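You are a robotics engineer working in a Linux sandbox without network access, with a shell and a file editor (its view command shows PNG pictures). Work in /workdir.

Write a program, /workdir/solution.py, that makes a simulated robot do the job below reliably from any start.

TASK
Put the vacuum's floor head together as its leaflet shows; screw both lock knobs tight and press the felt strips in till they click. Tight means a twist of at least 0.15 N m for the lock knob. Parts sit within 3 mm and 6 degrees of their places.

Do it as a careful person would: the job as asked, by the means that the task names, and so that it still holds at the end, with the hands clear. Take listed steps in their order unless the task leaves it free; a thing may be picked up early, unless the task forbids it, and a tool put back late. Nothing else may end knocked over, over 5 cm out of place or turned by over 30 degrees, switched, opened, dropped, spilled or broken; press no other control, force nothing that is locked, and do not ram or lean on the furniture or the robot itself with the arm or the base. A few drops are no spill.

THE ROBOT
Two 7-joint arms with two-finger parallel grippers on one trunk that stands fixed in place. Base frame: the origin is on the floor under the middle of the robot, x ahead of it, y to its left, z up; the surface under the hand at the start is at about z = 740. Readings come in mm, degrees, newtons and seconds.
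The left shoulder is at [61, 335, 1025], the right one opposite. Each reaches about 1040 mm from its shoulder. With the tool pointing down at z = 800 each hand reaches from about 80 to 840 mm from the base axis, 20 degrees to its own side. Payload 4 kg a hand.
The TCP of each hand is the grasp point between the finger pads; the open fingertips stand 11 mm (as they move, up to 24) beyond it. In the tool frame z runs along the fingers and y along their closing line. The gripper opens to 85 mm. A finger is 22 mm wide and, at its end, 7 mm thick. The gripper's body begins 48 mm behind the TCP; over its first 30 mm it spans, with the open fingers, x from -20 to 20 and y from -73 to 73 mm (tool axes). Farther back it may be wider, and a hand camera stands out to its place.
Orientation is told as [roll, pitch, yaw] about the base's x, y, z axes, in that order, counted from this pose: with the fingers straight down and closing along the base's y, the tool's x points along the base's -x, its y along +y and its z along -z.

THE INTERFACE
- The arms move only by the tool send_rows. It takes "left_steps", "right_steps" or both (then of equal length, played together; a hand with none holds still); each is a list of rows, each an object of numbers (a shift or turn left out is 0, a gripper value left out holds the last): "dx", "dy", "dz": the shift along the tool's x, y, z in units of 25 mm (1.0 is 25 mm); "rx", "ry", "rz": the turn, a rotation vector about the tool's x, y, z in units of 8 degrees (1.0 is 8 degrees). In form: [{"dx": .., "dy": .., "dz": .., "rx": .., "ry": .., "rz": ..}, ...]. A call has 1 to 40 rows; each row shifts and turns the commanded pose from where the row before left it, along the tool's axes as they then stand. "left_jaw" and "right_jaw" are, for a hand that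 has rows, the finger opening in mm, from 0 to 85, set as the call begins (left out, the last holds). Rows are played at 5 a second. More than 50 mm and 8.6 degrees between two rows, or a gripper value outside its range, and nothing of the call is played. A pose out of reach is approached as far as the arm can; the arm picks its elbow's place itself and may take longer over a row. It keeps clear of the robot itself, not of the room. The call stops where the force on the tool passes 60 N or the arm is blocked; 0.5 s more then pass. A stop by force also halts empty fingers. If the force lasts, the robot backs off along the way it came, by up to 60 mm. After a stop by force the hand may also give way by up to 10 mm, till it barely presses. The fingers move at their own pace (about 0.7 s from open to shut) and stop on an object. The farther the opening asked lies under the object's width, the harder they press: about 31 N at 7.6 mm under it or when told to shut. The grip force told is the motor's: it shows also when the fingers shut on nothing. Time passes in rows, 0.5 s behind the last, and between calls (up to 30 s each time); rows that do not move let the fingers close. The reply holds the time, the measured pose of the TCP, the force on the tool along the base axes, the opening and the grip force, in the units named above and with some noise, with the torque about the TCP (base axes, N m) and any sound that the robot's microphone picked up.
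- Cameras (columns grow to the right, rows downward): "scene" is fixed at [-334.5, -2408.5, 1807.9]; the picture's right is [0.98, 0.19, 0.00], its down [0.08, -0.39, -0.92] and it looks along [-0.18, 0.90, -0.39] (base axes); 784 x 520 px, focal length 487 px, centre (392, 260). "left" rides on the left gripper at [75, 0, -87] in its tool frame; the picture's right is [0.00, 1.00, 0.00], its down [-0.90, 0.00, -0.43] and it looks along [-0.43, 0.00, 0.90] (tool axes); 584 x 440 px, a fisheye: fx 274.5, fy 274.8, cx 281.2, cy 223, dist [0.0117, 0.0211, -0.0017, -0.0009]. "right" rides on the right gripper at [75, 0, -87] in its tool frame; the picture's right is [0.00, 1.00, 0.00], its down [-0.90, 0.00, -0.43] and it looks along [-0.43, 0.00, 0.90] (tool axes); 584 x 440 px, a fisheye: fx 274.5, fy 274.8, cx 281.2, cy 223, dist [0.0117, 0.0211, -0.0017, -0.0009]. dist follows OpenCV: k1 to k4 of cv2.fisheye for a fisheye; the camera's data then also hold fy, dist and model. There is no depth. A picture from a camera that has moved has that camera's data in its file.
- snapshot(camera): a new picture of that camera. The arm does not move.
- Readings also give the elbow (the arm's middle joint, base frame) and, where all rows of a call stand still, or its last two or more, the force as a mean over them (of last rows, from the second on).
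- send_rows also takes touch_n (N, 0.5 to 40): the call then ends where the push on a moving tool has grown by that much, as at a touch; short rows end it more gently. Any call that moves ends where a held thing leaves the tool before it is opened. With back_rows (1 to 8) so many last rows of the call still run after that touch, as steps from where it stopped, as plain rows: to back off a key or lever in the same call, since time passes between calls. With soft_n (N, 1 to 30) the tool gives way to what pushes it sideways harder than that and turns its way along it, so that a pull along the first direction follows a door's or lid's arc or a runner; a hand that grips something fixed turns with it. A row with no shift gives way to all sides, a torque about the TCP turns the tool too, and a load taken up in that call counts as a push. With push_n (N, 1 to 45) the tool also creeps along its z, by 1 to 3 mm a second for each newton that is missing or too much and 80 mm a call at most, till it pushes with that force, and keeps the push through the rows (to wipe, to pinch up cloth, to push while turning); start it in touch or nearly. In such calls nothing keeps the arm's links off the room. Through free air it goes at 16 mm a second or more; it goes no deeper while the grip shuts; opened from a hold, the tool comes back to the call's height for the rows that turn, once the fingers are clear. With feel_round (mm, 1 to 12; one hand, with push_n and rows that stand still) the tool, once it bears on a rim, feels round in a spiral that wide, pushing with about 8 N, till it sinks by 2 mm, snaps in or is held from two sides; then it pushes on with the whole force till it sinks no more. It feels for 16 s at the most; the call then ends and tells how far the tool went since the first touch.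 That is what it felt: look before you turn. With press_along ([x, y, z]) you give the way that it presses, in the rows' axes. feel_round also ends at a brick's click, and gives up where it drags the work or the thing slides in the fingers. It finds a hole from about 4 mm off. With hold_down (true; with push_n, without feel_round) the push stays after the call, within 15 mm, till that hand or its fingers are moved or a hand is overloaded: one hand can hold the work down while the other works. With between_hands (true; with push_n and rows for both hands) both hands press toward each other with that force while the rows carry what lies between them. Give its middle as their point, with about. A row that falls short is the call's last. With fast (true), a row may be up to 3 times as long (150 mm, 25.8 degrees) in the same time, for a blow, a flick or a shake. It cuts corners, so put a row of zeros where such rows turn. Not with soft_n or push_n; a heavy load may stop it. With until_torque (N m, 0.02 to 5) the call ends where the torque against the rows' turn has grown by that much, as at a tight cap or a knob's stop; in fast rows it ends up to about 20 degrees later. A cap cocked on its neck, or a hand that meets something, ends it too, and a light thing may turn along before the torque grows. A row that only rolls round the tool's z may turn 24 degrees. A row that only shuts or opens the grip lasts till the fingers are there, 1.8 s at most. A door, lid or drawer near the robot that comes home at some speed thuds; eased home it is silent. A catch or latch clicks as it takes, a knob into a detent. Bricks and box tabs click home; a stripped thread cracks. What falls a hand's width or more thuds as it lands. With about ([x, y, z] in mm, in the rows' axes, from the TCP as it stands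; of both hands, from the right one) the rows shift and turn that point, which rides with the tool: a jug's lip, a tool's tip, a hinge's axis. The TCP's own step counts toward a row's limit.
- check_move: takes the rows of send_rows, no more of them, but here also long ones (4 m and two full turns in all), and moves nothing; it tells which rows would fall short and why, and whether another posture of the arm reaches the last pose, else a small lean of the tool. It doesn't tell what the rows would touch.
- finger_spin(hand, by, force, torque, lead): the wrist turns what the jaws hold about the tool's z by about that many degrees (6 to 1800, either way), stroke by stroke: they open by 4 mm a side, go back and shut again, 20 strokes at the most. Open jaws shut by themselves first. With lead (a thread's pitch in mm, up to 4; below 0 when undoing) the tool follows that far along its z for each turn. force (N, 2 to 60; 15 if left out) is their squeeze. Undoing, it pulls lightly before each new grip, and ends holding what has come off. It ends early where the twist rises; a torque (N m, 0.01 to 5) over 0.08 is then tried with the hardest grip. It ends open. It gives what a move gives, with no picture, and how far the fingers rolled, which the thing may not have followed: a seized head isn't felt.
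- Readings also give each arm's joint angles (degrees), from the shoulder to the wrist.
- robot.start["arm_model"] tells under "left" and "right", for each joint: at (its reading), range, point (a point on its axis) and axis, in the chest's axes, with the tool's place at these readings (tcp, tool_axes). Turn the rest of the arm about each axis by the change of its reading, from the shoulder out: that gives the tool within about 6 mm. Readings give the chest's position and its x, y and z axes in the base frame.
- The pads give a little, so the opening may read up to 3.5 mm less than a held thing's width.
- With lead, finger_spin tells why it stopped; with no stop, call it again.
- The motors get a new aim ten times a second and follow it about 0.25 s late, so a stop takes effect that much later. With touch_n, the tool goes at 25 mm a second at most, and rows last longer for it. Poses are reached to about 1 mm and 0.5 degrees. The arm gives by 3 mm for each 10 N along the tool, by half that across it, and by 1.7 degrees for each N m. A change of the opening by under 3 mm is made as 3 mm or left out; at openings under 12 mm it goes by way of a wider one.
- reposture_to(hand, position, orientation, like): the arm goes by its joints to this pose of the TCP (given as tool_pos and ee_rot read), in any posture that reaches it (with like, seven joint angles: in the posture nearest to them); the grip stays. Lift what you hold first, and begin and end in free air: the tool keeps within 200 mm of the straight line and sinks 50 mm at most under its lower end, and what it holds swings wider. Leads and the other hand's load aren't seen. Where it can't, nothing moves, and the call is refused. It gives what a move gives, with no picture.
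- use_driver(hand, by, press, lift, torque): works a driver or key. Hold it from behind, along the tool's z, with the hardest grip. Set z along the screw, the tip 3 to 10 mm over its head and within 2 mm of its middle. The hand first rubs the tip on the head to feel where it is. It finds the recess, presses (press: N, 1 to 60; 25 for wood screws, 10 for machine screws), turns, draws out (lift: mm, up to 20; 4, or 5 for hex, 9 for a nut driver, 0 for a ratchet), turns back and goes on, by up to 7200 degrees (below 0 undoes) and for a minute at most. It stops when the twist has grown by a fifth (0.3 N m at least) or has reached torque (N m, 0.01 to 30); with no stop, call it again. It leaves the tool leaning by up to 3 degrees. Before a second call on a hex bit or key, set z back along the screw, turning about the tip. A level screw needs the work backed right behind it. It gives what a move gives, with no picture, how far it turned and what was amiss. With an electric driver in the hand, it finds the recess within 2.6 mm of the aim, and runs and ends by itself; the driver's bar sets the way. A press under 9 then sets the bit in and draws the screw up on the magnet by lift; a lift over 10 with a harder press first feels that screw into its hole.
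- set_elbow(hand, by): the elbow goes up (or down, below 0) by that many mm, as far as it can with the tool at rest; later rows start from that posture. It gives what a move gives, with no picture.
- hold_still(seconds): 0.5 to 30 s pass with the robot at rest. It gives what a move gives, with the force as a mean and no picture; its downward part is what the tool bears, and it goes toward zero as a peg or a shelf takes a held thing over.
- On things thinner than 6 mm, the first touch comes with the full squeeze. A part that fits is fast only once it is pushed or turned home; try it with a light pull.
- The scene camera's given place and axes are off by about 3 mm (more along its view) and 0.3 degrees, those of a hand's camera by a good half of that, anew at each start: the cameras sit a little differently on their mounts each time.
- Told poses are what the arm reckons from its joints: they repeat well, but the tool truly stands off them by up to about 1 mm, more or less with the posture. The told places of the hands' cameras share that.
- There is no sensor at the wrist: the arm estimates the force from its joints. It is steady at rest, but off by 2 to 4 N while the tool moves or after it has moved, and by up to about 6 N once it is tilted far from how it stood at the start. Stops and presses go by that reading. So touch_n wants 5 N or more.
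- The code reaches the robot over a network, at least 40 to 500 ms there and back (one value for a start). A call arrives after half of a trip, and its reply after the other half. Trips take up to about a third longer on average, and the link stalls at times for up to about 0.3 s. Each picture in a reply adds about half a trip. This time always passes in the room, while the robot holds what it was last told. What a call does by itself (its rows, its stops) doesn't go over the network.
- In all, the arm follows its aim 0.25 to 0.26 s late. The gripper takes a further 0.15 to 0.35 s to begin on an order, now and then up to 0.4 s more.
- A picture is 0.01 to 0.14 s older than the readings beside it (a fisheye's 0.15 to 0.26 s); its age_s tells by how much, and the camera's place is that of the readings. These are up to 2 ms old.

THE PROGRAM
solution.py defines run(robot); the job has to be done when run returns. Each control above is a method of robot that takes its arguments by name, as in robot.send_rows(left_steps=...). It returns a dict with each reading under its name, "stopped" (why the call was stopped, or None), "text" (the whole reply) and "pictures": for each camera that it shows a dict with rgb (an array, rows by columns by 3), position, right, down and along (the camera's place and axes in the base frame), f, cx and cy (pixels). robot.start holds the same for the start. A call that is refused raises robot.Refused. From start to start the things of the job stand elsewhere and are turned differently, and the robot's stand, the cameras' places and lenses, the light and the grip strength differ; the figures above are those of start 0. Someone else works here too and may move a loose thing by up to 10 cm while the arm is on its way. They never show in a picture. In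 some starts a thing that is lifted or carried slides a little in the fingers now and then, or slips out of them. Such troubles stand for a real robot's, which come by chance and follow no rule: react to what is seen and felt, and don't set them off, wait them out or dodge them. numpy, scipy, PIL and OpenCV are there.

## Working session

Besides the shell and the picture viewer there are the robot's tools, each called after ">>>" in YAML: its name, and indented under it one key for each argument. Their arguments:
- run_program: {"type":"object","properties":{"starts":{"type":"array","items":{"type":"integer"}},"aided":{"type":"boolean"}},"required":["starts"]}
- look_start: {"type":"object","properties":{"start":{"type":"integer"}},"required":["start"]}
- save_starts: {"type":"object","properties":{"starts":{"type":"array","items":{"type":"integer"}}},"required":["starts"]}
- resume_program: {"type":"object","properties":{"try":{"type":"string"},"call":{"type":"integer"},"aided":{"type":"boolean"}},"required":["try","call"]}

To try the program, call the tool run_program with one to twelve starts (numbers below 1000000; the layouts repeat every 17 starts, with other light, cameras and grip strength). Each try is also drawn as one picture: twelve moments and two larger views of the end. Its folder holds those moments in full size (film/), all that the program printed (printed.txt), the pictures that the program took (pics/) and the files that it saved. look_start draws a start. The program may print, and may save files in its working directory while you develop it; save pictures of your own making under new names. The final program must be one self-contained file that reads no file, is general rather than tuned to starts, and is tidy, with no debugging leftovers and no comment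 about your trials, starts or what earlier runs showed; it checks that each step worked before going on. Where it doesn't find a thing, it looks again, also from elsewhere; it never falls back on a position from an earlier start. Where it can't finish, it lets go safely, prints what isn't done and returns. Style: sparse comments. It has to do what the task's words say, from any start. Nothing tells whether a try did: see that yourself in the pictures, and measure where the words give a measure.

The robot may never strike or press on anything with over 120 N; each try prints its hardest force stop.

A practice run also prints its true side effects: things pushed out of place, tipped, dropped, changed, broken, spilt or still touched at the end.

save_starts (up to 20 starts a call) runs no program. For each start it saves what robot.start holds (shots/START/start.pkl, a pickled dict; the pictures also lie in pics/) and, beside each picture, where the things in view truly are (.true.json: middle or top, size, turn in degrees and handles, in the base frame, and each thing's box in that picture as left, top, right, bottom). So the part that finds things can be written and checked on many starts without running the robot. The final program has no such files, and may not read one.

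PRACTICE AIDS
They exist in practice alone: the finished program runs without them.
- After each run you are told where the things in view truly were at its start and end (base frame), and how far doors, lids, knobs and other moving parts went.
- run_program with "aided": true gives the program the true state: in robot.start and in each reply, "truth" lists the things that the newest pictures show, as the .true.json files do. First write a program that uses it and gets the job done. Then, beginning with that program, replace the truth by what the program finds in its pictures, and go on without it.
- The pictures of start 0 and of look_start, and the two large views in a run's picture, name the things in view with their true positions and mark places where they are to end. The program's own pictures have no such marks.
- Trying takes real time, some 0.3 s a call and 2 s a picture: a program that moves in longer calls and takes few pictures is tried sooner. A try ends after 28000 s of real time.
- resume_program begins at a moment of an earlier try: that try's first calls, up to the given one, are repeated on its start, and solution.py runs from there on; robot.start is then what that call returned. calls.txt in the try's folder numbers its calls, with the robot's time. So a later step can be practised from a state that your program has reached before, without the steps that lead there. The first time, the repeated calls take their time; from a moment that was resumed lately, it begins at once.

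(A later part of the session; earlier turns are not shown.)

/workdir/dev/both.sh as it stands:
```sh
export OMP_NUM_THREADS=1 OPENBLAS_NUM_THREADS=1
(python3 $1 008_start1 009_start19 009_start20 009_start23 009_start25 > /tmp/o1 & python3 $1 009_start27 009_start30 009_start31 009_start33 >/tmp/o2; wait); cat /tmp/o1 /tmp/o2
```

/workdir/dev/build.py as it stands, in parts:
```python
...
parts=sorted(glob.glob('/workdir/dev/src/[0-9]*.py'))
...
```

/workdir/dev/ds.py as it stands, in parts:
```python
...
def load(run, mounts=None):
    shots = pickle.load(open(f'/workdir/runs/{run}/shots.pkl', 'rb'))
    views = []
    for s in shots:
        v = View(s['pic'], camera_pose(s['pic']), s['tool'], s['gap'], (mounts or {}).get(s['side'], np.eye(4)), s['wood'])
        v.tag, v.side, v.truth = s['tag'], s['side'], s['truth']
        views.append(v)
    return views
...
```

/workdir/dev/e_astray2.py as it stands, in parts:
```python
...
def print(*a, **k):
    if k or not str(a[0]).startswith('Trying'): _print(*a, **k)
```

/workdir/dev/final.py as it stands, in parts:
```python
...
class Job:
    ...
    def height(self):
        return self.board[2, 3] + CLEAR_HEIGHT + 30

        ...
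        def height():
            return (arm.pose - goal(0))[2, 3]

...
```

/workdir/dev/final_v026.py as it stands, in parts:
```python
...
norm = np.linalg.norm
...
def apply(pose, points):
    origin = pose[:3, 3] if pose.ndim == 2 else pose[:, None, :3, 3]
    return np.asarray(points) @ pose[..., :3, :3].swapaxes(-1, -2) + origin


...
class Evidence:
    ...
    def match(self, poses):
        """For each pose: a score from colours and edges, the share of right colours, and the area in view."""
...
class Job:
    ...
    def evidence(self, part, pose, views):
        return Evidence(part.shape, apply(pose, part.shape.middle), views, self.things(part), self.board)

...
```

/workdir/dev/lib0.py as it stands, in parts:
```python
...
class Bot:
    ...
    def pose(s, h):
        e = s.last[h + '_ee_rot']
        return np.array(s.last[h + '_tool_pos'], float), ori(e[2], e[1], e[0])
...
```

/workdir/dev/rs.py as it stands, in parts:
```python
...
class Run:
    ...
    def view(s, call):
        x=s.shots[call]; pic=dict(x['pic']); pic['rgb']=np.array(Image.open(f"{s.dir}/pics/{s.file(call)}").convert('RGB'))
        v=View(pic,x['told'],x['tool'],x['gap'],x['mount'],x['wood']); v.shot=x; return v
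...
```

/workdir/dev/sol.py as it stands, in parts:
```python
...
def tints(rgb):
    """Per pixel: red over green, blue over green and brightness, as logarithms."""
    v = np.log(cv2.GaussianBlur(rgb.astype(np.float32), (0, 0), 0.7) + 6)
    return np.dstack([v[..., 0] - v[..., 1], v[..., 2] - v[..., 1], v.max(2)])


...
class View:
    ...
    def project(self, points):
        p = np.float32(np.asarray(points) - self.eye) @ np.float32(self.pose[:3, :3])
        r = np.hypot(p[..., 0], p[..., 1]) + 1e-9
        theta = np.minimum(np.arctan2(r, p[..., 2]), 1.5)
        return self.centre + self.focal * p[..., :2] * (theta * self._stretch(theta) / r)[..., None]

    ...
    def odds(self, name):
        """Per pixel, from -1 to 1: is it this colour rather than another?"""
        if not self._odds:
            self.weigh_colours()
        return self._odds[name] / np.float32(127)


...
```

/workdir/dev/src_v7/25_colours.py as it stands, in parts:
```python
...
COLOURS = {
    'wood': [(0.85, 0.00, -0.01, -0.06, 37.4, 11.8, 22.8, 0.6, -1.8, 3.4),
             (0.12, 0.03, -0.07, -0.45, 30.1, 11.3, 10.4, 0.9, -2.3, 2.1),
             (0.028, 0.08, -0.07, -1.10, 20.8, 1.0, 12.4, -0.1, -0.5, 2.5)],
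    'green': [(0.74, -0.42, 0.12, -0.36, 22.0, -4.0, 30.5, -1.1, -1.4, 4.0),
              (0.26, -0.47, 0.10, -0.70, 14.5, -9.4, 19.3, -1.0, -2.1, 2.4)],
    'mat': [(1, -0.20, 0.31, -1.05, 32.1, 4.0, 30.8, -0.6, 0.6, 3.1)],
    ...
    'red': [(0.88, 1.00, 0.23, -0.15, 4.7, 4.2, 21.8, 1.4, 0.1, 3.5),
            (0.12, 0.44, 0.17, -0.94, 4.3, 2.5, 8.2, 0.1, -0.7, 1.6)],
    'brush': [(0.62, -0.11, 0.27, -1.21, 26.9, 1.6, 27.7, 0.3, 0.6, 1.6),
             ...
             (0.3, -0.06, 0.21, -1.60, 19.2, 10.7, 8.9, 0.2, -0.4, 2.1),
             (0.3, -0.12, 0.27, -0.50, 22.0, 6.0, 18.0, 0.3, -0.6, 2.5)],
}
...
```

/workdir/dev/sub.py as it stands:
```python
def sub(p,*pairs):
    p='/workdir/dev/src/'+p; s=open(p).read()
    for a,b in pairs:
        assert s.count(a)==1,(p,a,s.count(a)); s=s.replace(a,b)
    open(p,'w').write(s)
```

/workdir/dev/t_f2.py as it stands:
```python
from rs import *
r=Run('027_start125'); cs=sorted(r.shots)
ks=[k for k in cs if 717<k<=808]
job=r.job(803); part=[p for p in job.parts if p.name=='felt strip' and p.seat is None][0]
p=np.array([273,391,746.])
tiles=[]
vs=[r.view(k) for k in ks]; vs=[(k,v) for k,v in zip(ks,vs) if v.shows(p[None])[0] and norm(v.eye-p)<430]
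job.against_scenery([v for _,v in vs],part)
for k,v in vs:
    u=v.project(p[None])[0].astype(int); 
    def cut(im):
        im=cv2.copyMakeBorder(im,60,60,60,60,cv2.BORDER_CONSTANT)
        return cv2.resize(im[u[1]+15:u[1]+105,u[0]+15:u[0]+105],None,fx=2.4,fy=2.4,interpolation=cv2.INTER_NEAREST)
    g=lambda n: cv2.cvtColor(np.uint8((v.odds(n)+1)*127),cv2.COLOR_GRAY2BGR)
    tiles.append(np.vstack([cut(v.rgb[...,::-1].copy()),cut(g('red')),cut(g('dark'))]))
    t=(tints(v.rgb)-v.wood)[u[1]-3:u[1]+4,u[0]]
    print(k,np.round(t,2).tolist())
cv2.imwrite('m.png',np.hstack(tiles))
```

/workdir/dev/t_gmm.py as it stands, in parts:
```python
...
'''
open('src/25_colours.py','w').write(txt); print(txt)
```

```bash
cd /workdir/dev; cat > t_colreg.py <<'E'
"""colour share of every inspected pose, with the old and the new colour model"""
from rs import *
import final_v026 as old, collections
NEW=dict(sol.COLOURS); out=[]
for run in sys.argv[2:]:
    r=Run(run); cs=sorted(r.shots)
    for i in range(26,len(cs)):
        a,b=r.shots[cs[i-1]],r.shots[cs[i]]
        for n,(pa,pb) in enumerate(zip(a['parts'],b['parts'])):
            if pb[1] is None or pb[2] is not None or pa[2] is not None or (pa[1] is not None and np.allclose(pa[1],pb[1])): continue
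            job=r.job(cs[i]); part=job.parts[n]; c=apply(part.pose,part.shape.middle)
            ts=[t for k in cs[i-2:i] for t in r.shots[k]['truth'] if t['name']==part.name and norm(c-t['centre'])<8]
            if not ts: continue
            res=[]
            for model in (old.COLOURS,NEW):
                sol.COLOURS.clear(); sol.COLOURS.update(model)
                vs=[r.view(k) for k in cs[i-2:i]]
                res.append(job.evidence(part,part.pose,vs).match(part.pose[None])[1][0])
            out.append((run,cs[i],part.name,ts[0]['tilt'],*res))
pickle.dump(out,open(sys.argv[1],'wb'))
E
python3 - <<'E'
from sub import sub
sub('25_colours.py',
("""              (0.26, -0.47, 0.10, -0.70, 14.5, -9.4, 19.3, -1.0, -2.1, 2.4)],""",
"""              (0.26, -0.47, 0.10, -0.70, 14.5, -9.4, 19.3, -1.0, -2.1, 2.4),
              (0.05, -0.45, 0.11, -1.70, 14.0, 0.0, 16.0, 0.0, 0.0, 2.0)],"""),
("""             (0.3, -0.12, 0.27, -0.50, 22.0, 6.0, 18.0, 0.3, -0.6, 2.5)],""",
"""             (0.3, -0.12, 0.27, -0.50, 22.0, 6.0, 18.0, 0.3, -0.6, 2.5),
             (0.2, -0.19, 0.34, -2.20, 12.0, 0.0, 12.0, 0.0, 0.0, 2.2),
             (0.1, 0.08, 0.31, -1.10, 8.0, 0.0, 18.0, 0.0, 0.0, 2.2)],"""))
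E
python3 build.py; export OMP_NUM_THREADS=1 OPENBLAS_NUM_THREADS=1; python3 t_f2.py >/dev/null
(timeout 550 python3 t_colreg.py /tmp/c1.pkl 027_start125 027_start120 024_start200 024_start201 020_start101 & timeout 550 python3 t_colreg.py /tmp/c2.pkl 027_start121 024_start202 024_start203 020_start75 020_start79; wait)
python3 - <<'E'
import pickle,numpy as np,collections
o=pickle.load(open('/tmp/c1.pkl','rb'))+pickle.load(open('/tmp/c2.pkl','rb'))
D=collections.defaultdict(list)
for x in o: D[x[2]].append(x)
for n,v in D.items():
    a=np.array([x[4:] for x in v]); print(n,len(v),'old',np.percentile(a[:,0],[0,10,50]).round(2),'new',np.percentile(a[:,1],[0,10,50]).round(2),'worst change',(a[:,1]-a[:,0]).min().round(2))
print([(x[0][-3:],x[1],x[2][:6],x[3],round(x[4],2),round(x[5],2)) for x in sorted(o,key=lambda x:x[5])[:14]])
E
```

```text
suction throat 20 old [0.72 0.74 0.88] new [0.7  0.73 0.86] worst change -0.07
brush motor 19 old [0.52 0.61 0.71] new [0.52 0.61 0.71] worst change -0.0
idler gear 24 old [0.45 0.71 0.81] new [0.45 0.71 0.81] worst change 0.0
bearing block 45 old [0.42 0.61 0.78] new [0.42 0.61 0.78] worst change -0.0
brush roll 13 old [0.81 0.82 0.84] new [0.81 0.82 0.84] worst change -0.0
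rear wheel 42 old [0.48 0.61 0.66] new [0.48 0.61 0.66] worst change 0.0
front roller 43 old [0.73 0.82 0.87] new [0.73 0.82 0.87] worst change 0.0
sole plate 16 old [0.69 0.73 0.89] new [0.69 0.73 0.89] worst change 0.0
lock knob 54 old [0.49 0.53 0.73] new [0.49 0.53 0.73] worst change 0.0
felt strip 62 old [0.12 0.32 0.73] new [0.16 0.55 0.74] worst change 0.0
[('201', 1913, 'felt s', 90, np.float64(0.12), np.float64(0.16)), ('201', 1934, 'felt s', 90, np.float64(0.21), np.float64(0.25)), ('201', 1858, 'felt s', 0, np.float64(0.35), np.float64(0.35)), ('200', 590, 'bearin', 0, np.float64(0.42), np.float64(0.42)), ('201', 2125, 'felt s', 0, np.float64(0.44), np.float64(0.44)), ('201', 386, 'idler ', 101, np.float64(0.45), np.float64(0.45)), ('202', 1040, 'rear w', 15, np.float64(0.48), np.float64(0.48)), ('202', 1793, 'lock k', 180, np.float64(0.49), np.float64(0.49)), ('203', 1846, 'felt s', 90, np.float64(0.26), np.float64(0.5)), ('202', 1937, 'lock k', 180, np.float64(0.5), np.float64(0.5)), ('101', 758, 'felt s', 90, np.float64(0.21), np.float64(0.5)), ('202', 1658, 'lock k', 180, np.float64(0.5), np.float64(0.5)), ('202', 1901, 'lock k', 180, np.float64(0.51), np.float64(0.51)), ('202', 1829, 'lock k', 180, np.float64(0.51), np.float64(0.51))]
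```

View /workdir/dev/m.png

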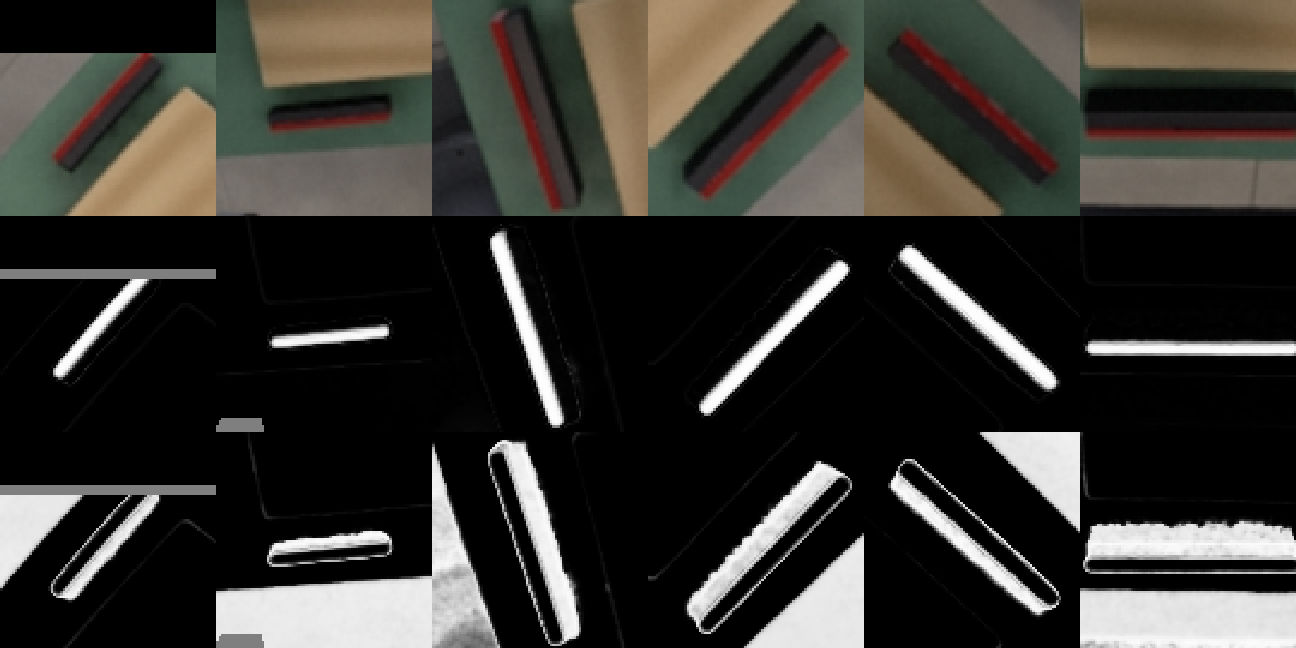

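```bash
cd /workdir/dev; cat > t_f3.py <<'E'
from rs import *
tiles=[]
for run,call in (('024_start201',1913),('024_start201',1934),('024_start201',1858)):
    r=Run(run); cs=sorted(r.shots); i=cs.index(call); job=r.job(call)
    part=[p for p in job.parts if p.name=='felt strip' and p.seat is None and p.pose is not None]
    part=min(part,key=lambda p:norm(p.pose[:3,3]-r.shots[call]['tool'][:3,3])); p=apply(part.pose,part.shape.middle)
    for k in cs[i-2:i]:
        v=r.view(k); u=v.project(p[None])[0].astype(int)
        def cut(im):
            im=cv2.copyMakeBorder(im,60,60,60,60,cv2.BORDER_CONSTANT)
            return cv2.resize(im[u[1]+10:u[1]+110,u[0]+10:u[0]+110],None,fx=2.2,fy=2.2,interpolation=cv2.INTER_NEAREST)
        g=lambda n: cv2.cvtColor(np.uint8((v.odds(n)+1)*127),cv2.COLOR_GRAY2BGR)
        tiles.append(np.vstack([cut(v.rgb[...,::-1].copy()),cut(g('red')),cut(g('dark'))]))
        t=(tints(v.rgb)-v.wood)[u[1]-6:u[1]+7:3,u[0]]
        print(k,np.round(t.astype(float),2).tolist())
cv2.imwrite('m.png',np.hstack(tiles))
E
export OMP_NUM_THREADS=1 OPENBLAS_NUM_THREADS=1; python3 t_f3.py; timeout 560 ./both.sh t_survey.py | cut -c1-160
```

```text
1905 [[-0.02, 0.09, -1.1], [-0.0, 0.11, -1.07], [0.02, 0.1, -1.07], [0.17, 0.15, -1.04], [0.64, 0.1, -1.02]]
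1909 [[0.6, 0.09, -0.71], [1.11, 0.03, -0.49], [1.16, 0.08, -0.54], [0.48, 0.17, -1.13], [-0.08, 0.17, -1.73]]
1925 [[-0.02, -0.03, -1.65], [-0.04, 0.15, -1.44], [-0.06, 0.18, -1.44], [-0.0, 0.2, -1.41], [0.32, 0.16, -1.14]]
1929 [[0.81, 0.06, -0.77], [1.25, 0.08, -0.52], [0.95, 0.18, -0.68], [0.33, 0.24, -1.44], [-0.06, 0.17, -1.74]]
1849 [[1.34, 0.09, -0.59], [1.28, 0.02, -0.55], [1.38, 0.09, -0.56], [1.29, 0.09, -0.53], [1.33, 0.05, -0.53]]
1853 [[1.21, 0.08, -0.49], [1.34, 0.06, -0.52], [1.24, 0.09, -0.5], [1.28, 0.06, -0.49], [1.26, 0.05, -0.51]]timeout: failed to run command ‘./both.sh’: Permission denied
```

View /workdir/dev/m.png

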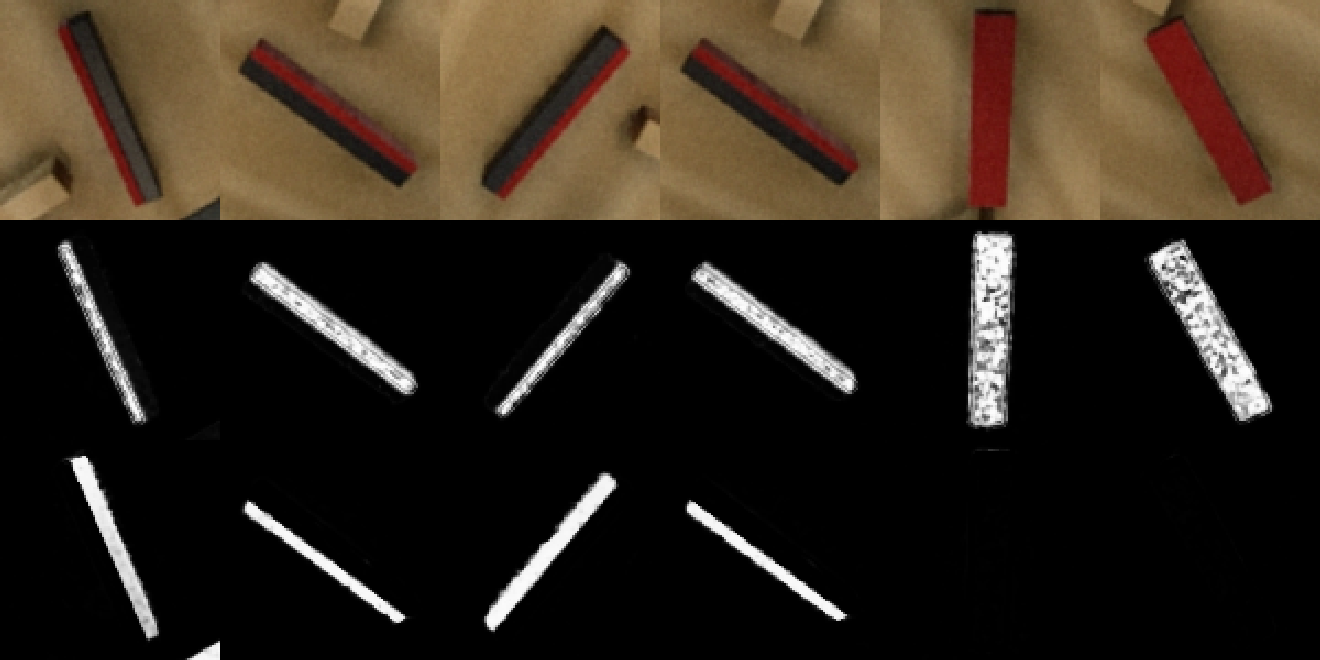

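```bash
cd /workdir/dev; python3 - <<'E'
from sub import sub
sub('25_colours.py',
("""            (0.12, 0.44, 0.17, -0.94, 4.3, 2.5, 8.2, 0.1, -0.7, 1.6)],""",
"""            (0.12, 0.44, 0.17, -0.94, 4.3, 2.5, 8.2, 0.1, -0.7, 1.6),
            (0.1, 1.15, 0.18, -0.50, 4.5, 0.0, 7.0, 0.0, 0.0, 2.2)],"""))
E
python3 build.py; export OMP_NUM_THREADS=1 OPENBLAS_NUM_THREADS=1
cat > t_colsum.py <<'E'
import pickle,numpy as np,collections
o=pickle.load(open('/tmp/c1.pkl','rb'))+pickle.load(open('/tmp/c2.pkl','rb'))
D=collections.defaultdict(list)
for x in o: D[x[2]].append(x)
for n,v in D.items():
    a=np.array([x[4:] for x in v]); print(n,len(v),'old',np.percentile(a[:,0],[0,10,50]).round(2),'new',np.percentile(a[:,1],[0,10,50]).round(2),'worst change',(a[:,1]-a[:,0]).min().round(2))
print([(x[0][4:],x[1],x[2][:6],x[3],float(round(x[4],2)),float(round(x[5],2))) for x in sorted(o,key=lambda x:x[5])[:14]])
E
(timeout 570 python3 t_colreg.py /tmp/c1.pkl 027_start125 027_start120 024_start200 024_start201 020_start101 020_start80 020_start85 020_start87 023_start68 023_start69 & timeout 570 python3 t_colreg.py /tmp/c2.pkl 027_start121 024_start202 024_start203 020_start75 020_start79 020_start88 020_start91 023_start70 023_start74; wait); python3 t_colsum.py
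```

```text
suction throat 45 old [0.55 0.78 0.88] new [0.55 0.76 0.87] worst change -0.07
brush motor 41 old [0.44 0.51 0.7 ] new [0.44 0.51 0.7 ] worst change -0.0
idler gear 62 old [-0.04  0.28  0.72] new [-0.04  0.26  0.72] worst change -0.02
bearing block 110 old [0.22 0.46 0.72] new [0.22 0.46 0.72] worst change -0.0
brush roll 26 old [0.64 0.77 0.84] new [0.64 0.77 0.84] worst change -0.0
rear wheel 91 old [0.36 0.6  0.67] new [0.36 0.6  0.67] worst change -0.0
front roller 109 old [0.59 0.69 0.84] new [0.59 0.69 0.84] worst change 0.0
sole plate 26 old [0.   0.73 0.91] new [0.   0.73 0.91] worst change 0.0
lock knob 101 old [0.   0.23 0.74] new [0.   0.23 0.74] worst change 0.0
felt strip 121 old [0.   0.46 0.75] new [0.   0.65 0.77] worst change 0.0
[('start70', 486, 'idler ', 150, -0.04, -0.04), ('start80', 138, 'sole p', 0, 0.0, 0.0), ('start80', 138, 'lock k', 0, 0.0, 0.0), ('start80', 138, 'felt s', 0, 0.0, 0.0), ('start70', 508, 'idler ', 150, 0.13, 0.11), ('start74', 2524, 'lock k', 180, 0.12, 0.12), ('start74', 2644, 'lock k', 180, 0.14, 0.14), ('start74', 2845, 'lock k', 180, 0.2, 0.2), ('start74', 3044, 'lock k', 180, 0.2, 0.2), ('start74', 399, 'idler ', 68, 0.21, 0.21), ('start74', 2695, 'lock k', 180, 0.21, 0.21), ('start74', 2922, 'lock k', 180, 0.21, 0.21), ('start74', 2716, 'lock k', 180, 0.22, 0.22), ('start69', 1032, 'bearin', 63, 0.22, 0.22)]
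```

```bash
cd /workdir/dev; timeout 570 bash both.sh t_survey.py | cut -c1-160
```

```text
008_start1 shell [ 0.53  0.4  -4.36  0.    0.   -0.03] 2.6s
  89.1s 21 candidates
009_start19 shell [-1.14  2.63  3.66  0.    0.    0.01] 1.6s
  98.0s 22 candidates
009_start20 shell [ 0.21 -0.11  1.06  0.    0.   -0.06] 1.6s
  77.2s 16 candidates
009_start23 shell [-1.62  1.02  1.74  0.    0.    0.05] 1.6s
  71.2s 16 candidates
009_start25 shell [-1.41  1.48  2.54  0.    0.    0.21] 1.6s
  91.3s 20 candidates
009_start27 shell [-2.22 -0.65  0.31  0.    0.   -0.12] 2.6s
  94.2s 22 candidates
009_start30 shell [ 0.28  1.83 -1.92  0.    0.    0.26] 1.6s
  90.3s 20 candidates
009_start31 shell [ 0.84  0.19 -1.02  0.    0.    0.02] 1.7s
  106.4s 23 candidates
009_start33 shell [ 1.97  2.13  0.36  0.    0.   -0.  ] 3.0s
  82.0s 19 candidates
```

```bash
cd /workdir/dev; diff -r src src_v7; grep -n "def insert" -A34 src/70_job.py
```

```text
diff -r src/25_colours.py src_v7/25_colours.py
8,9c8
<               (0.26, -0.47, 0.10, -0.70, 14.5, -9.4, 19.3, -1.0, -2.1, 2.4),
<               (0.05, -0.45, 0.11, -1.70, 14.0, 0.0, 16.0, 0.0, 0.0, 2.0)],
---
>               (0.26, -0.47, 0.10, -0.70, 14.5, -9.4, 19.3, -1.0, -2.1, 2.4)],
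42,43c41
<             (0.12, 0.44, 0.17, -0.94, 4.3, 2.5, 8.2, 0.1, -0.7, 1.6),
<             (0.1, 1.15, 0.18, -0.50, 4.5, 0.0, 7.0, 0.0, 0.0, 2.2)],
---
>             (0.12, 0.44, 0.17, -0.94, 4.3, 2.5, 8.2, 0.1, -0.7, 1.6)],
49,51c47
<              (0.3, -0.12, 0.27, -0.50, 22.0, 6.0, 18.0, 0.3, -0.6, 2.5),
<              (0.2, -0.19, 0.34, -2.20, 12.0, 0.0, 12.0, 0.0, 0.0, 2.2),
<              (0.1, 0.08, 0.31, -1.10, 8.0, 0.0, 18.0, 0.0, 0.0, 2.2)],
---
>              (0.3, -0.12, 0.27, -0.50, 22.0, 6.0, 18.0, 0.3, -0.6, 2.5)],
548:    def insert(self, arm, part, seat):
549-        """Lets the held part down into its seat, trying a little to the side where it meets a rim."""
550-        entry, rest, stops = part.step.entry, part.step.rest, part.stops
551-        hover = max(entry + 14, 48 - apply(seat, part.shape.surface)[:, 2].min())
552-
553-        def goal(rise, aside=(0, 0)):
554-            return self.shell @ shift(*aside, rise) @ seat @ inv(part.held)
555-
556-        def height():
557-            return (arm.pose - goal(0))[2, 3]
558-
559-        self.check_grip(arm, part)
560-        self.carry(arm, part, goal(hover))
561-        for _ in range(11):
562-            view, aside = arm.look(), next_aside(part.shape, stops)
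563-            self.follow_part(part, view)
564-            if part.shape is not PLATE:
565-                self.follow_shell(view, Body(part.shape, view.tool @ part.held))
566-            if not arm.close_in([goal(rise, aside) for rise in np.linspace(hover - 3, entry + 2, 4)], touch_n=8):
567-                rises = [*np.arange(entry - 6, rest + 8, -7), rest - 5]
568-                arm.close_in([goal(rise, aside) for rise in rises], 1, touch_n=7)
569-            note('down', aside, height(), (arm.pose - goal(0, aside))[:2, 3])
570-            if rest + 1.5 < height() < entry + 2:
571-                arm.move(shift(z=rest - 6 - height()) @ arm.aim, 1, touch_n=9)
572-                note('down again', height(), (arm.pose - goal(0, aside))[:2, 3])
573-            self.check_grip(arm, part)
574-            stops[aside] = height()
575-            if height() < rest + 1.5:
576-                return
577-            arm.move(shift(z=max(hover - height(), 3)) @ arm.aim, 4)
578-        raise Trouble(f'the {part.name} does not go into its seat')
579-
580-    def set_down(self, arm, part, target):
581-        goal = target @ inv(part.held)
582-        self.carry(arm, part, shift(z=20) @ goal)
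```

```bash
cd /workdir/dev; export OMP_NUM_THREADS=1 OPENBLAS_NUM_THREADS=1; (timeout 560 python3 t_hunt.py 027_start125 027_start120 024_start201 > /tmp/h1 & timeout 560 python3 t_hunt.py 024_start203 024_start200 > /tmp/h2; wait); cat /tmp/h1 /tmp/h2 | cut -c1-130
```

```text
25 130 suction throat 3 views [ 224. -429.    6.] seen 3 [1] OK 6s
25 766 felt strip 12 views [-169.  382.   -6.] seen 2 [1, 1, 576] OK 47s
25 834 felt strip 3 views [-70. 356.   2.] seen 3 [2] OK 6s
20 704 lock knob 3 views [   8. -247.    4.] seen 3 [1] OK 6s
01 148 suction throat 3 views [  36. -347.   15.] seen 0 [42] MISS 5s
01 266 brush motor 3 views [ -77. -380.    8.] seen 3 [1] OK 7s
01 368 idler gear 3 views [ -96. -252.    6.] seen 3 [2] OK 7s
01 657 bearing block 3 views [-111.  -22.   15.] seen 3 [1] OK 8s
01 756 bearing block 3 views [-136.  223.   15.] seen 3 [1] OK 8s
01 895 rear wheel 3 views [ -15. -221.   21.] seen 2 [14] MISS 5s
01 1038 rear wheel 3 views [   3. -146.   22.] seen 1 [394, 2, 3] MISS 26s
01 1152 front roller 3 views [ -18. -168.    8.] seen 3 [1] OK 6s
01 1348 front roller 3 views [-109.  -84.    8.] seen 3 [1] OK 7s
01 1508 sole plate 12 views [ 48. 256.  17.] seen 6 [2] OK 18s
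01 1653 lock knob 3 views [-138. -331.    3.] seen 3 [1] OK 6s
01 1764 lock knob 3 views [-156.   91.    4.] seen 3 [1] OK 7s
01 1885 felt strip 3 views [111. 179.   3.] seen 1 [164, 356, 169] MISS 47s
01 2079 felt strip 3 views [ 63. 143.   2.] seen 3 [1, 215, 245] OK 27s
03 148 suction throat 3 views [  47. -230.   15.] seen 1 [0] OK 5s
03 246 brush motor 3 views [ -46. -308.   11.] seen 2 [0] OK 5s
03 389 idler gear 3 views [ -87. -291.   10.] seen 2 [2] OK 5s
03 488 bearing block 3 views [ -66. -157.    4.] seen 3 [1] OK 7s
03 662 bearing block 3 views [-127.  -33.   15.] seen 1 [2] OK 5s
03 811 brush roll 12 views [  92. -167.   16.] seen 5 [1] OK 14s
03 956 rear wheel 3 views [  -2. -270.   45.] seen 1 [1] OK 5s
03 1095 rear wheel 3 views [  41. -155.   11.] seen 3 [0] OK 7s
03 1245 front roller 3 views [  58. -223.    8.] seen 2 [1] OK 4s
03 1346 front roller 3 views [ -76. -132.    8.] seen 3 [1] OK 7s
03 1591 lock knob 3 views [-108. -423.    3.] seen 3 [1] OK 6s
03 1752 lock knob 3 views [-96. -75.   3.] seen 2 [1] OK 6s
03 1873 felt strip 3 views [-153.  126.    3.] seen 3 [1] OK 6s
03 2056 felt strip 3 views [-128.  338.    2.] seen 0 [1] OK 5s
00 150 suction throat 3 views [ 163. -316.   15.] seen 2 [22] MISS 4s
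00 250 brush motor 3 views [ -55. -409.    8.] seen 0 [52, 394, 372] MISS 32s
00 355 idler gear 3 views [ -95. -202.   10.] seen 3 [1] OK 6s
00 457 bearing block 3 views [-109. -153.   15.] seen 3 [1] OK 7s
00 556 bearing block 3 views [-82. 135.  15.] seen 3 [1] OK 8s
00 694 rear wheel 3 views [  51. -154.   11.] seen 3 [1] OK 9s
00 843 rear wheel 3 views [ -16. -145.   20.] seen 1 [19, 378, 393] MISS 41s
00 987 front roller 3 views [ 113. -317.    8.] seen 1 [51] MISS 5s
00 1050 front roller 12 views [ 113. -317.    8.] seen 4 [1] OK 14s
00 1157 front roller 3 views [-90. -48.   8.] seen 3 [1] OK 8s
00 1346 lock knob 3 views [  43. -282.    3.] seen 2 [1] OK 7s
00 1457 lock knob 3 views [-130.  134.    4.] seen 3 [1] OK 8s
00 1564 felt strip 3 views [-16. 233.   3.] seen 1 [1, 1] OK 8s
00 1628 felt strip 3 views [ 18. -59.  49.] seen 3 [1] OK 9s
00 1772 felt strip 3 views [-68. 238.   3.] seen 2 [5] OK 5s
```

```bash
cd /workdir/dev; python3 - <<'E'
from sub import sub
sub('70_job.py',
("""            if height() < rest + 1.5:
                return
""",
"""            # The more places a part stops just above its seat, the likelier it is in and its height is misread.
            if height() < rest + min(1.1 + 0.4 * len(stops), 2.2 if rest else 2.8):
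                return
"""))
E
python3 build.py; python3 lint.py; cmp final.py ../solution.py && echo same; diff final_v026.py final.py; cp final.py final_v028.py; rm -rf src_v8; cp -r src src_v8
```

```text
unused def run
2145 lines
same
408c408,409
<               (0.26, -0.47, 0.10, -0.70, 14.5, -9.4, 19.3, -1.0, -2.1, 2.4)],
---
>               (0.26, -0.47, 0.10, -0.70, 14.5, -9.4, 19.3, -1.0, -2.1, 2.4),
>               (0.05, -0.45, 0.11, -1.70, 14.0, 0.0, 16.0, 0.0, 0.0, 2.0)],
441c442,443
<             (0.12, 0.44, 0.17, -0.94, 4.3, 2.5, 8.2, 0.1, -0.7, 1.6)],
---
>             (0.12, 0.44, 0.17, -0.94, 4.3, 2.5, 8.2, 0.1, -0.7, 1.6),
>             (0.1, 1.15, 0.18, -0.50, 4.5, 0.0, 7.0, 0.0, 0.0, 2.2)],
447c449,451
<              (0.3, -0.12, 0.27, -0.50, 22.0, 6.0, 18.0, 0.3, -0.6, 2.5)],
---
>              (0.3, -0.12, 0.27, -0.50, 22.0, 6.0, 18.0, 0.3, -0.6, 2.5),
>              (0.2, -0.19, 0.34, -2.20, 12.0, 0.0, 12.0, 0.0, 0.0, 2.2),
>              (0.1, 0.08, 0.31, -1.10, 8.0, 0.0, 18.0, 0.0, 0.0, 2.2)],
1943c1947,1948
<             if height() < rest + 1.5:
---
>             # The more places a part stops just above its seat, the likelier it is in and its height is misread.
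>             if height() < rest + min(1.1 + 0.4 * len(stops), 2.2 if rest else 2.8):
```

>>> run_program:
  starts: [126,127,128,129,130,131,132,133]

```text
start 126: the program ran to its end; ended at 1545 s after 776 calls; force stops 0; side effects: none; picture: runs/028_start126/film.png
truly, at the start (base frame, mm): bearing block middle [432.0, 351.0, 766.0], turned 164.0 degrees; front roller middle [432.0, -135.0, 769.0], turned -90.0 degrees; rear wheel middle [512.0, -135.0, 776.0], turned -90.0 degrees; bearing block middle [412.0, -94.0, 766.0], turned 81.0 degrees; front roller middle [432.0, -200.0, 769.0], turned -90.0 degrees; rear wheel middle [512.0, -200.0, 776.0], turned -90.0 degrees; brush motor middle [521.0, -330.0, 759.0], turned -80.0 degrees; idler gear middle [432.0, -270.0, 769.0], turned -90.0 degrees; brush roll middle [667.0, -218.0, 773.0], turned -90.0 degrees; suction throat middle [578.0, -319.0, 766.0], turned -2.0 degrees; sole plate middle [601.0, 338.0, 769.0], turned -90.0 degrees; lock knob middle [488.0, 358.0, 755.0], turned -5.0 degrees; felt strip middle [424.0, 182.0, 754.0], turned -42.0 degrees; lock knob middle [579.0, -226.0, 755.0], turned 89.0 degrees; felt strip middle [443.0, 445.0, 754.0], turned 54.0 degrees; floor head shell middle [590.0, 60.0, 778.0], turned -90.0 degrees
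truly, at the end (base frame, mm): bearing block middle [532.0, 171.0, 772.0], turned 90.0 degrees; front roller middle [499.0, 131.0, 788.0], turned -90.0 degrees; rear wheel middle [640.0, 99.0, 786.0], turned -91.0 degrees; front roller middle [499.0, -8.0, 788.0], turned -90.0 degrees; rear wheel middle [639.0, 23.0, 786.0], turned -90.0 degrees; brush roll middle [531.0, 62.0, 778.0], turned -90.0 degrees; suction throat middle [582.0, 61.0, 772.0], turned -91.0 degrees; sole plate middle [576.0, 61.0, 797.0], turned -91.0 degrees; lock knob middle [598.0, 161.0, 801.0], turned 43.0 degrees; felt strip middle [566.0, 3.0, 800.0], turned -91.0 degrees; lock knob middle [597.0, -39.0, 801.0], turned 11.0 degrees; felt strip middle [567.0, 119.0, 800.0], turned 89.0 degrees

start 127: the program ran to its end; ended at 2585 s after 1334 calls; force stops 0; side effects: none; picture: runs/028_start127/film.png
truly, at the start (base frame, mm): bearing block middle [255.0, 439.0, 751.0], turned 83.0 degrees; front roller middle [332.0, -135.0, 769.0], turned -90.0 degrees; rear wheel middle [412.0, -135.0, 776.0], turned -90.0 degrees; bearing block middle [343.0, 172.0, 766.0], turned -154.0 degrees; front roller middle [332.0, -200.0, 769.0], turned -90.0 degrees; rear wheel middle [412.0, -200.0, 776.0], turned -90.0 degrees; brush motor middle [303.0, -369.0, 754.0], turned -62.0 degrees; idler gear middle [332.0, -270.0, 769.0], turned -90.0 degrees; brush roll middle [567.0, -218.0, 773.0], turned -90.0 degrees; suction throat middle [495.0, -218.0, 766.0], turned 33.0 degrees; sole plate middle [501.0, 338.0, 769.0], turned -90.0 degrees; lock knob middle [330.0, -14.0, 755.0], turned 91.0 degrees; felt strip middle [314.0, 271.0, 754.0], turned -179.0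 degrees; lock knob middle [423.0, -342.0, 755.0], turned 85.0 degrees; felt strip middle [301.0, 324.0, 754.0], turned 21.0 degrees; floor head shell middle [490.0, 60.0, 778.0], turned -90.0 degrees
truly, at the end (base frame, mm): front roller middle [401.0, 127.0, 788.0], turned -90.0 degrees; rear wheel middle [541.0, 94.0, 786.0], turned -90.0 degrees; front roller middle [400.0, -13.0, 788.0], turned -91.0 degrees; rear wheel middle [540.0, 18.0, 786.0], turned -91.0 degrees; brush roll middle [433.0, 57.0, 778.0], turned -90.0 degrees; sole plate middle [477.0, 56.0, 797.0], turned -90.0 degrees; lock knob middle [499.0, 157.0, 801.0], turned 96.0 degrees; felt strip middle [467.0, -2.0, 800.0], turned 89.0 degrees; lock knob middle [498.0, -43.0, 801.0], turned 81.0 degrees; felt strip middle [467.0, 114.0, 800.0], turned 89.0 degrees; new impeller middle [539.0, -720.0, 752.0], turned -90.0 degrees
Trying again: the right hand did not get there: stopped in row 15 (right hand): the held thing left the tool; the commanded pose is now the measured one
Trying again: the right hand did not get there: stopped in row 7 (right hand): the held thing left the tool; the commanded pose is now the measured one
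Trying again: the left hand did not get there: stopped in row 5 (left hand): the held thing left the tool; the commanded pose is now the measured one
Trying again: the bearing block slipped in the hand
Trying again: the left hand did not get there: stopped in row 6 (left hand): the held thing left the tool; the commanded pose is now the measured one

start 128: the program ran to its end; ended at 1780 s after 895 calls; force stops 0; side effects: none; picture: runs/028_start128/film.png
truly, at the start (base frame, mm): bearing block middle [449.0, -165.0, 766.0], turned 178.0 degrees; front roller middle [482.0, -135.0, 769.0], turned -90.0 degrees; rear wheel middle [562.0, -135.0, 776.0], turned -90.0 degrees; bearing block middle [635.0, -192.0, 766.0], turned 54.0 degrees; front roller middle [482.0, -200.0, 769.0], turned -90.0 degrees; rear wheel middle [562.0, -200.0, 776.0], turned -90.0 degrees; brush motor middle [652.0, -339.0, 759.0], turned -145.0 degrees; idler gear middle [482.0, -270.0, 769.0], turned -90.0 degrees; brush roll middle [717.0, -218.0, 773.0], turned -90.0 degrees; suction throat middle [645.0, -145.0, 766.0], turned -90.0 degrees; sole plate middle [651.0, 338.0, 769.0], turned -90.0 degrees; lock knob middle [430.0, -256.0, 748.0], turned -157.0 degrees; felt strip middle [464.0, 361.0, 754.0], turned -179.0 degrees; lock knob middle [538.0, -299.0, 755.0], turned 107.0 degrees; felt strip middle [444.0, 181.0, 754.0], turned -24.0 degrees; floor head shell middle [640.0, 60.0, 778.0], turned -90.0 degrees
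truly, at the end (base frame, mm): bearing block middle [579.0, 170.0, 772.0], turned 89.0 degrees; front roller middle [547.0, 130.0, 788.0], turned -90.0 degrees; rear wheel middle [686.0, 96.0, 786.0], turned -91.0 degrees; front roller middle [545.0, -10.0, 788.0], turned -91.0 degrees; rear wheel middle [685.0, 20.0, 786.0], turned -91.0 degrees; brush roll middle [578.0, 59.0, 778.0], turned -91.0 degrees; suction throat middle [628.0, 59.0, 772.0], turned -91.0 degrees; sole plate middle [622.0, 59.0, 797.0], turned -90.0 degrees; lock knob middle [645.0, 158.0, 801.0], turned -40.0 degrees; felt strip middle [613.0, 117.0, 800.0], turned -90.0 degrees; lock knob middle [642.0, -42.0, 801.0], turned -17.0 degrees; felt strip middle [612.0, 1.0, 800.0], turned -90.0 degrees
Trying again: the right hand did not get there: stopped in row 8 (right hand): the held thing left the tool; the commanded pose is now the measured one
Trying again: the lock knob was not gripped well

start 129: the program ran to its end; ended at 1579 s after 783 calls; force stops 0; side effects: none; picture: runs/028_start129/film.png
truly, at the start (base frame, mm): bearing block middle [390.0, 60.0, 766.0], turned 78.0 degrees; front roller middle [432.0, -85.0, 769.0], turned -90.0 degrees; rear wheel middle [512.0, -85.0, 776.0], turned -90.0 degrees; bearing block middle [593.0, -55.0, 766.0], turned 160.0 degrees; front roller middle [432.0, -150.0, 769.0], turned -90.0 degrees; rear wheel middle [512.0, -150.0, 776.0], turned -90.0 degrees; brush motor middle [601.0, -294.0, 759.0], turned 18.0 degrees; idler gear middle [432.0, -220.0, 769.0], turned -90.0 degrees; brush roll middle [667.0, -168.0, 773.0], turned -90.0 degrees; suction throat middle [604.0, -215.0, 766.0],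 turned -104.0 degrees; sole plate middle [601.0, 388.0, 769.0], turned -90.0 degrees; lock knob middle [660.0, 301.0, 755.0], turned -158.0 degrees; felt strip middle [387.0, 353.0, 754.0], turned -25.0 degrees; lock knob middle [399.0, -28.0, 755.0], turned -51.0 degrees; felt strip middle [499.0, 453.0, 754.0], turned 95.0 degrees; floor head shell middle [590.0, 110.0, 778.0], turned -90.0 degrees
truly, at the end (base frame, mm): bearing block middle [533.0, 220.0, 772.0], turned -90.0 degrees; front roller middle [501.0, 179.0, 788.0], turned -90.0 degrees; rear wheel middle [641.0, 148.0, 786.0], turned -90.0 degrees; front roller middle [501.0, 39.0, 788.0], turned -90.0 degrees; rear wheel middle [641.0, 72.0, 786.0], turned -90.0 degrees; brush roll middle [532.0, 111.0, 778.0], turned -90.0 degrees; suction throat middle [584.0, 110.0, 772.0], turned -90.0 degrees; sole plate middle [578.0, 110.0, 797.0], turned -90.0 degrees; lock knob middle [599.0, 209.0, 801.0], turned 65.0 degrees; felt strip middle [568.0, 52.0, 800.0], turned -90.0 degrees; lock knob middle [599.0, 9.0, 801.0], turned 144.0 degrees; felt strip middle [568.0, 168.0, 800.0], turned 90.0 degrees

start 130: the program ran to its end; ended at 1601 s after 790 calls; force stops 0; side effects: none; picture: runs/028_start130/film.png
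truly, at the start (base frame, mm): bearing block middle [452.0, -71.0, 766.0], turned 110.0 degrees; front roller middle [482.0, -185.0, 769.0], turned -90.0 degrees; rear wheel middle [562.0, -185.0, 776.0], turned -90.0 degrees; bearing block middle [508.0, 377.0, 766.0], turned 128.0 degrees; front roller middle [482.0, -250.0, 769.0], turned -90.0 degrees; rear wheel middle [562.0, -250.0, 776.0], turned -90.0 degrees; brush motor middle [504.0, -409.0, 756.0], turned -43.0 degrees; idler gear middle [482.0, -320.0, 769.0], turned -90.0 degrees; brush roll middle [717.0, -268.0, 773.0], turned -90.0 degrees; suction throat middle [616.0, -350.0, 766.0], turned -111.0 degrees; sole plate middle [651.0, 288.0, 769.0], turned -90.0 degrees; lock knob middle [455.0, 18.0, 755.0], turned -117.0 degrees; felt strip middle [534.0, 252.0, 754.0], turned 51.0 degrees; lock knob middle [420.0, -325.0, 746.0], turned 26.0 degrees; felt strip middle [496.0, 124.0, 754.0], turned 57.0 degrees; floor head shell middle [640.0, 10.0, 778.0], turned -90.0 degrees
truly, at the end (base frame, mm): front roller middle [548.0, 75.0, 788.0], turned -89.0 degrees; rear wheel middle [688.0, 44.0, 786.0], turned -89.0 degrees; bearing block middle [579.0, 116.0, 772.0], turned -89.0 degrees; front roller middle [549.0, -65.0, 788.0], turned -89.0 degrees; rear wheel middle [689.0, -32.0, 786.0], turned -89.0 degrees; brush roll middle [581.0, 6.0, 778.0], turned -89.0 degrees; suction throat middle [631.0, 6.0, 772.0], turned -90.0 degrees; sole plate middle [626.0, 6.0, 797.0], turned -89.0 degrees; lock knob middle [645.0, 106.0, 801.0], turned 69.0 degrees; felt strip middle [615.0, 64.0, 800.0], turned 91.0 degrees; lock knob middle [648.0, -94.0, 801.0], turned 7.0 degrees; felt strip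 middle [617.0, -52.0, 800.0], turned 91.0 degrees

start 131: the program ran to its end; ended at 1872 s after 811 calls; force stops 0; side effects: none; picture: runs/028_start131/film.png
truly, at the start (base frame, mm): bearing block middle [329.0, -127.0, 757.0], turned 17.0 degrees; front roller middle [382.0, -185.0, 769.0], turned -90.0 degrees; rear wheel middle [462.0, -185.0, 776.0], turned -90.0 degrees; bearing block middle [397.0, -144.0, 766.0], turned 110.0 degrees; front roller middle [382.0, -250.0, 769.0], turned -90.0 degrees; rear wheel middle [462.0, -250.0, 776.0], turned -90.0 degrees; brush motor middle [488.0, -366.0, 759.0], turned -55.0 degrees; idler gear middle [382.0, -320.0, 769.0], turned -90.0 degrees; brush roll middle [617.0, -268.0, 773.0], turned -90.0 degrees; suction throat middle [549.0, -297.0, 766.0], turned -7.0 degrees; sole plate middle [551.0, 288.0, 769.0], turned -90.0 degrees; lock knob middle [412.0, 281.0, 755.0], turned -28.0 degrees; felt strip middle [393.0, 92.0, 754.0], turned -98.0 degrees; lock knob middle [427.0, 184.0, 755.0], turned 36.0 degrees; felt strip middle [370.0, 374.0, 754.0], turned 50.0 degrees; new impeller middle [589.0, -770.0, 752.0], turned -90.0 degrees
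truly, at the end (base frame, mm): bearing block middle [481.0, 121.0, 772.0], turned -91.0 degrees; front roller middle [448.0, 82.0, 788.0], turned -91.0 degrees; rear wheel middle [587.0, 47.0, 786.0], turned -91.0 degrees; front roller middle [446.0, -58.0, 788.0], turned -90.0 degrees; rear wheel middle [586.0, -28.0, 786.0], turned -91.0 degrees; brush roll middle [478.0, 12.0, 778.0], turned -91.0 degrees; suction throat middle [530.0, 10.0, 772.0], turned -91.0 degrees; sole plate middle [524.0, 11.0, 797.0], turned -91.0 degrees; lock knob middle [547.0, 110.0, 801.0], turned -100.0 degrees; felt strip middle [513.0, -47.0, 800.0], turned -92.0 degrees; lock knob middle [543.0, -90.0, 801.0], turned 122.0 degrees; felt strip middle [516.0, 69.0, 800.0], turned -91.0 degrees
Trying again: the right hand did not get there: stopped in row 6 (right hand): the held thing left the tool; the commanded pose is now the measured one

start 132: the program ran to its end; ended at 1748 s after 840 calls; force stops 0; side effects: none; picture: runs/028_start132/film.png
truly, at the start (base frame, mm): bearing block middle [342.0, -117.0, 766.0], turned -27.0 degrees; front roller middle [382.0, -135.0, 769.0], turned -90.0 degrees; rear wheel middle [462.0, -135.0, 776.0], turned -90.0 degrees; bearing block middle [413.0, 195.0, 766.0], turned -16.0 degrees; front roller middle [382.0, -200.0, 769.0], turned -90.0 degrees; rear wheel middle [462.0, -200.0, 776.0], turned -90.0 degrees; brush motor middle [442.0, -355.0, 759.0], turned -71.0 degrees; idler gear middle [382.0, -270.0, 769.0], turned -90.0 degrees; brush roll middle [617.0, -218.0, 773.0], turned -90.0 degrees; suction throat middle [686.0, -250.0, 764.0], turned 113.0 degrees; sole plate middle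 [551.0, 338.0, 769.0], turned -90.0 degrees; lock knob middle [321.0, 206.0, 746.0], turned -140.0 degrees; felt strip middle [500.0, 377.0, 754.0], turned -88.0 degrees; lock knob middle [540.0, -290.0, 755.0], turned 86.0 degrees; felt strip middle [393.0, 384.0, 754.0], turned 113.0 degrees; floor head shell middle [540.0, 60.0, 778.0], turned -90.0 degrees
truly, at the end (base frame, mm): front roller middle [452.0, 125.0, 788.0], turned -91.0 degrees; rear wheel middle [591.0, 90.0, 786.0], turned -91.0 degrees; front roller middle [449.0, -15.0, 788.0], turned -91.0 degrees; rear wheel middle [590.0, 14.0, 786.0], turned -91.0 degrees; brush roll middle [483.0, 55.0, 778.0], turned -91.0 degrees; sole plate middle [527.0, 53.0, 797.0], turned -91.0 degrees; lock knob middle [550.0, 153.0, 801.0], turned -10.0 degrees; felt strip middle [515.0, -5.0, 800.0], turned 88.0 degrees; lock knob middle [546.0, -47.0, 801.0], turned 117.0 degrees; felt strip middle [518.0, 111.0, 800.0], turned -92.0 degrees; new impeller middle [589.0, -720.0, 752.0], turned -90.0 degrees

start 133: the program ran to its end; ended at 1965 s after 885 calls; force stops 0; side effects: none; picture: runs/028_start133/film.png
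truly, at the start (base frame, mm): bearing block middle [399.0, 111.0, 766.0], turned -63.0 degrees; front roller middle [382.0, -85.0, 769.0], turned -90.0 degrees; rear wheel middle [462.0, -85.0, 776.0], turned -90.0 degrees; bearing block middle [352.0, 349.0, 766.0], turned -13.0 degrees; front roller middle [382.0, -150.0, 769.0], turned -90.0 degrees; rear wheel middle [462.0, -150.0, 776.0], turned -90.0 degrees; brush motor middle [327.0, -303.0, 755.0], turned 137.0 degrees; idler gear middle [382.0, -220.0, 769.0], turned -90.0 degrees; brush roll middle [617.0, -168.0, 773.0], turned -90.0 degrees; suction throat middle [532.0, -243.0, 766.0], turned 145.0 degrees; sole plate middle [551.0, 388.0, 769.0], turned -90.0 degrees; lock knob middle [334.0, 270.0, 752.0], turned -121.0 degrees; felt strip middle [609.0, 311.0, 754.0], turned -125.0 degrees; lock knob middle [333.0, -218.0, 752.0], turned 23.0 degrees; felt strip middle [420.0, 486.0, 754.0], turned 68.0 degrees; floor head shell middle [540.0, 110.0, 778.0], turned -90.0 degrees
truly, at the end (base frame, mm): front roller middle [448.0, 182.0, 788.0], turned -92.0 degrees; rear wheel middle [587.0, 148.0, 786.0], turned -91.0 degrees; bearing block middle [480.0, 221.0, 772.0], turned -91.0 degrees; front roller middle [445.0, 42.0, 788.0], turned -91.0 degrees; rear wheel middle [586.0, 72.0, 786.0], turned -91.0 degrees; brush roll middle [479.0, 111.0, 778.0], turned -91.0 degrees; sole plate middle [524.0, 111.0, 797.0], turned -91.0 degrees; lock knob middle [546.0, 210.0, 801.0], turned -119.0 degrees; felt strip middle [513.0, 53.0, 800.0], turned 90.0 degrees; lock knob middle [543.0, 10.0, 801.0], turned -16.0 degrees; felt strip middle [515.0, 169.0, 800.0], turned 90.0 degrees; new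 impeller middle [589.0, -670.0, 752.0], turned -90.0 degrees
Trying again: the brush roll is no longer where it was
```

```bash
cd /workdir/dev; cmp final.py ../solution.py && cmp final_v028.py ../solution.py && echo same; cat > openshell.py <<'E'
"""the last wide picture of the open shell of each try"""
import sys, glob, os, json, cv2, numpy as np
tiles=[]
for d in sorted(glob.glob(f'../runs/{sys.argv[1]}_start*')):
    fs=sorted((f for f in glob.glob(d+'/pics/*.png') if '/000_' not in f),key=lambda f:int(os.path.basename(f).split('_')[0]))
    best=None
    for f in fs:
        im=cv2.imread(f); h=cv2.cvtColor(im,cv2.COLOR_BGR2HSV)
        p=(h[...,0]>120)&(h[...,0]<150)&(h[...,1]>110)&(h[...,2]>25)
        z=json.load(open(f[:-4]+'.json'))['position'][2]
        if p.sum()>14000 and z>985:
            ys,xs=np.nonzero(p)
            if abs(xs.mean()-285)<50: best=f,im,int(np.median(xs)),int(np.median(ys))
    f,im,x,y=best
    c=cv2.copyMakeBorder(im,160,160,160,160,cv2.BORDER_CONSTANT)[y+35:y+285,x:x+320]
    c=cv2.resize(np.uint8(255*(c/255)**0.7),None,fx=1.8,fy=1.8,interpolation=cv2.INTER_CUBIC)
    cv2.putText(c,d.split('_')[-1]+' '+os.path.basename(f)[:-4],(4,18),0,0.6,(0,255,255),2); tiles.append(c)
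while len(tiles)%3: tiles.append(tiles[0]*0)
cv2.imwrite('m.png',np.vstack([np.hstack(tiles[k:k+3]) for k in range(0,len(tiles),3)]))
E
python3 openshell.py 028
```

```text
same
```

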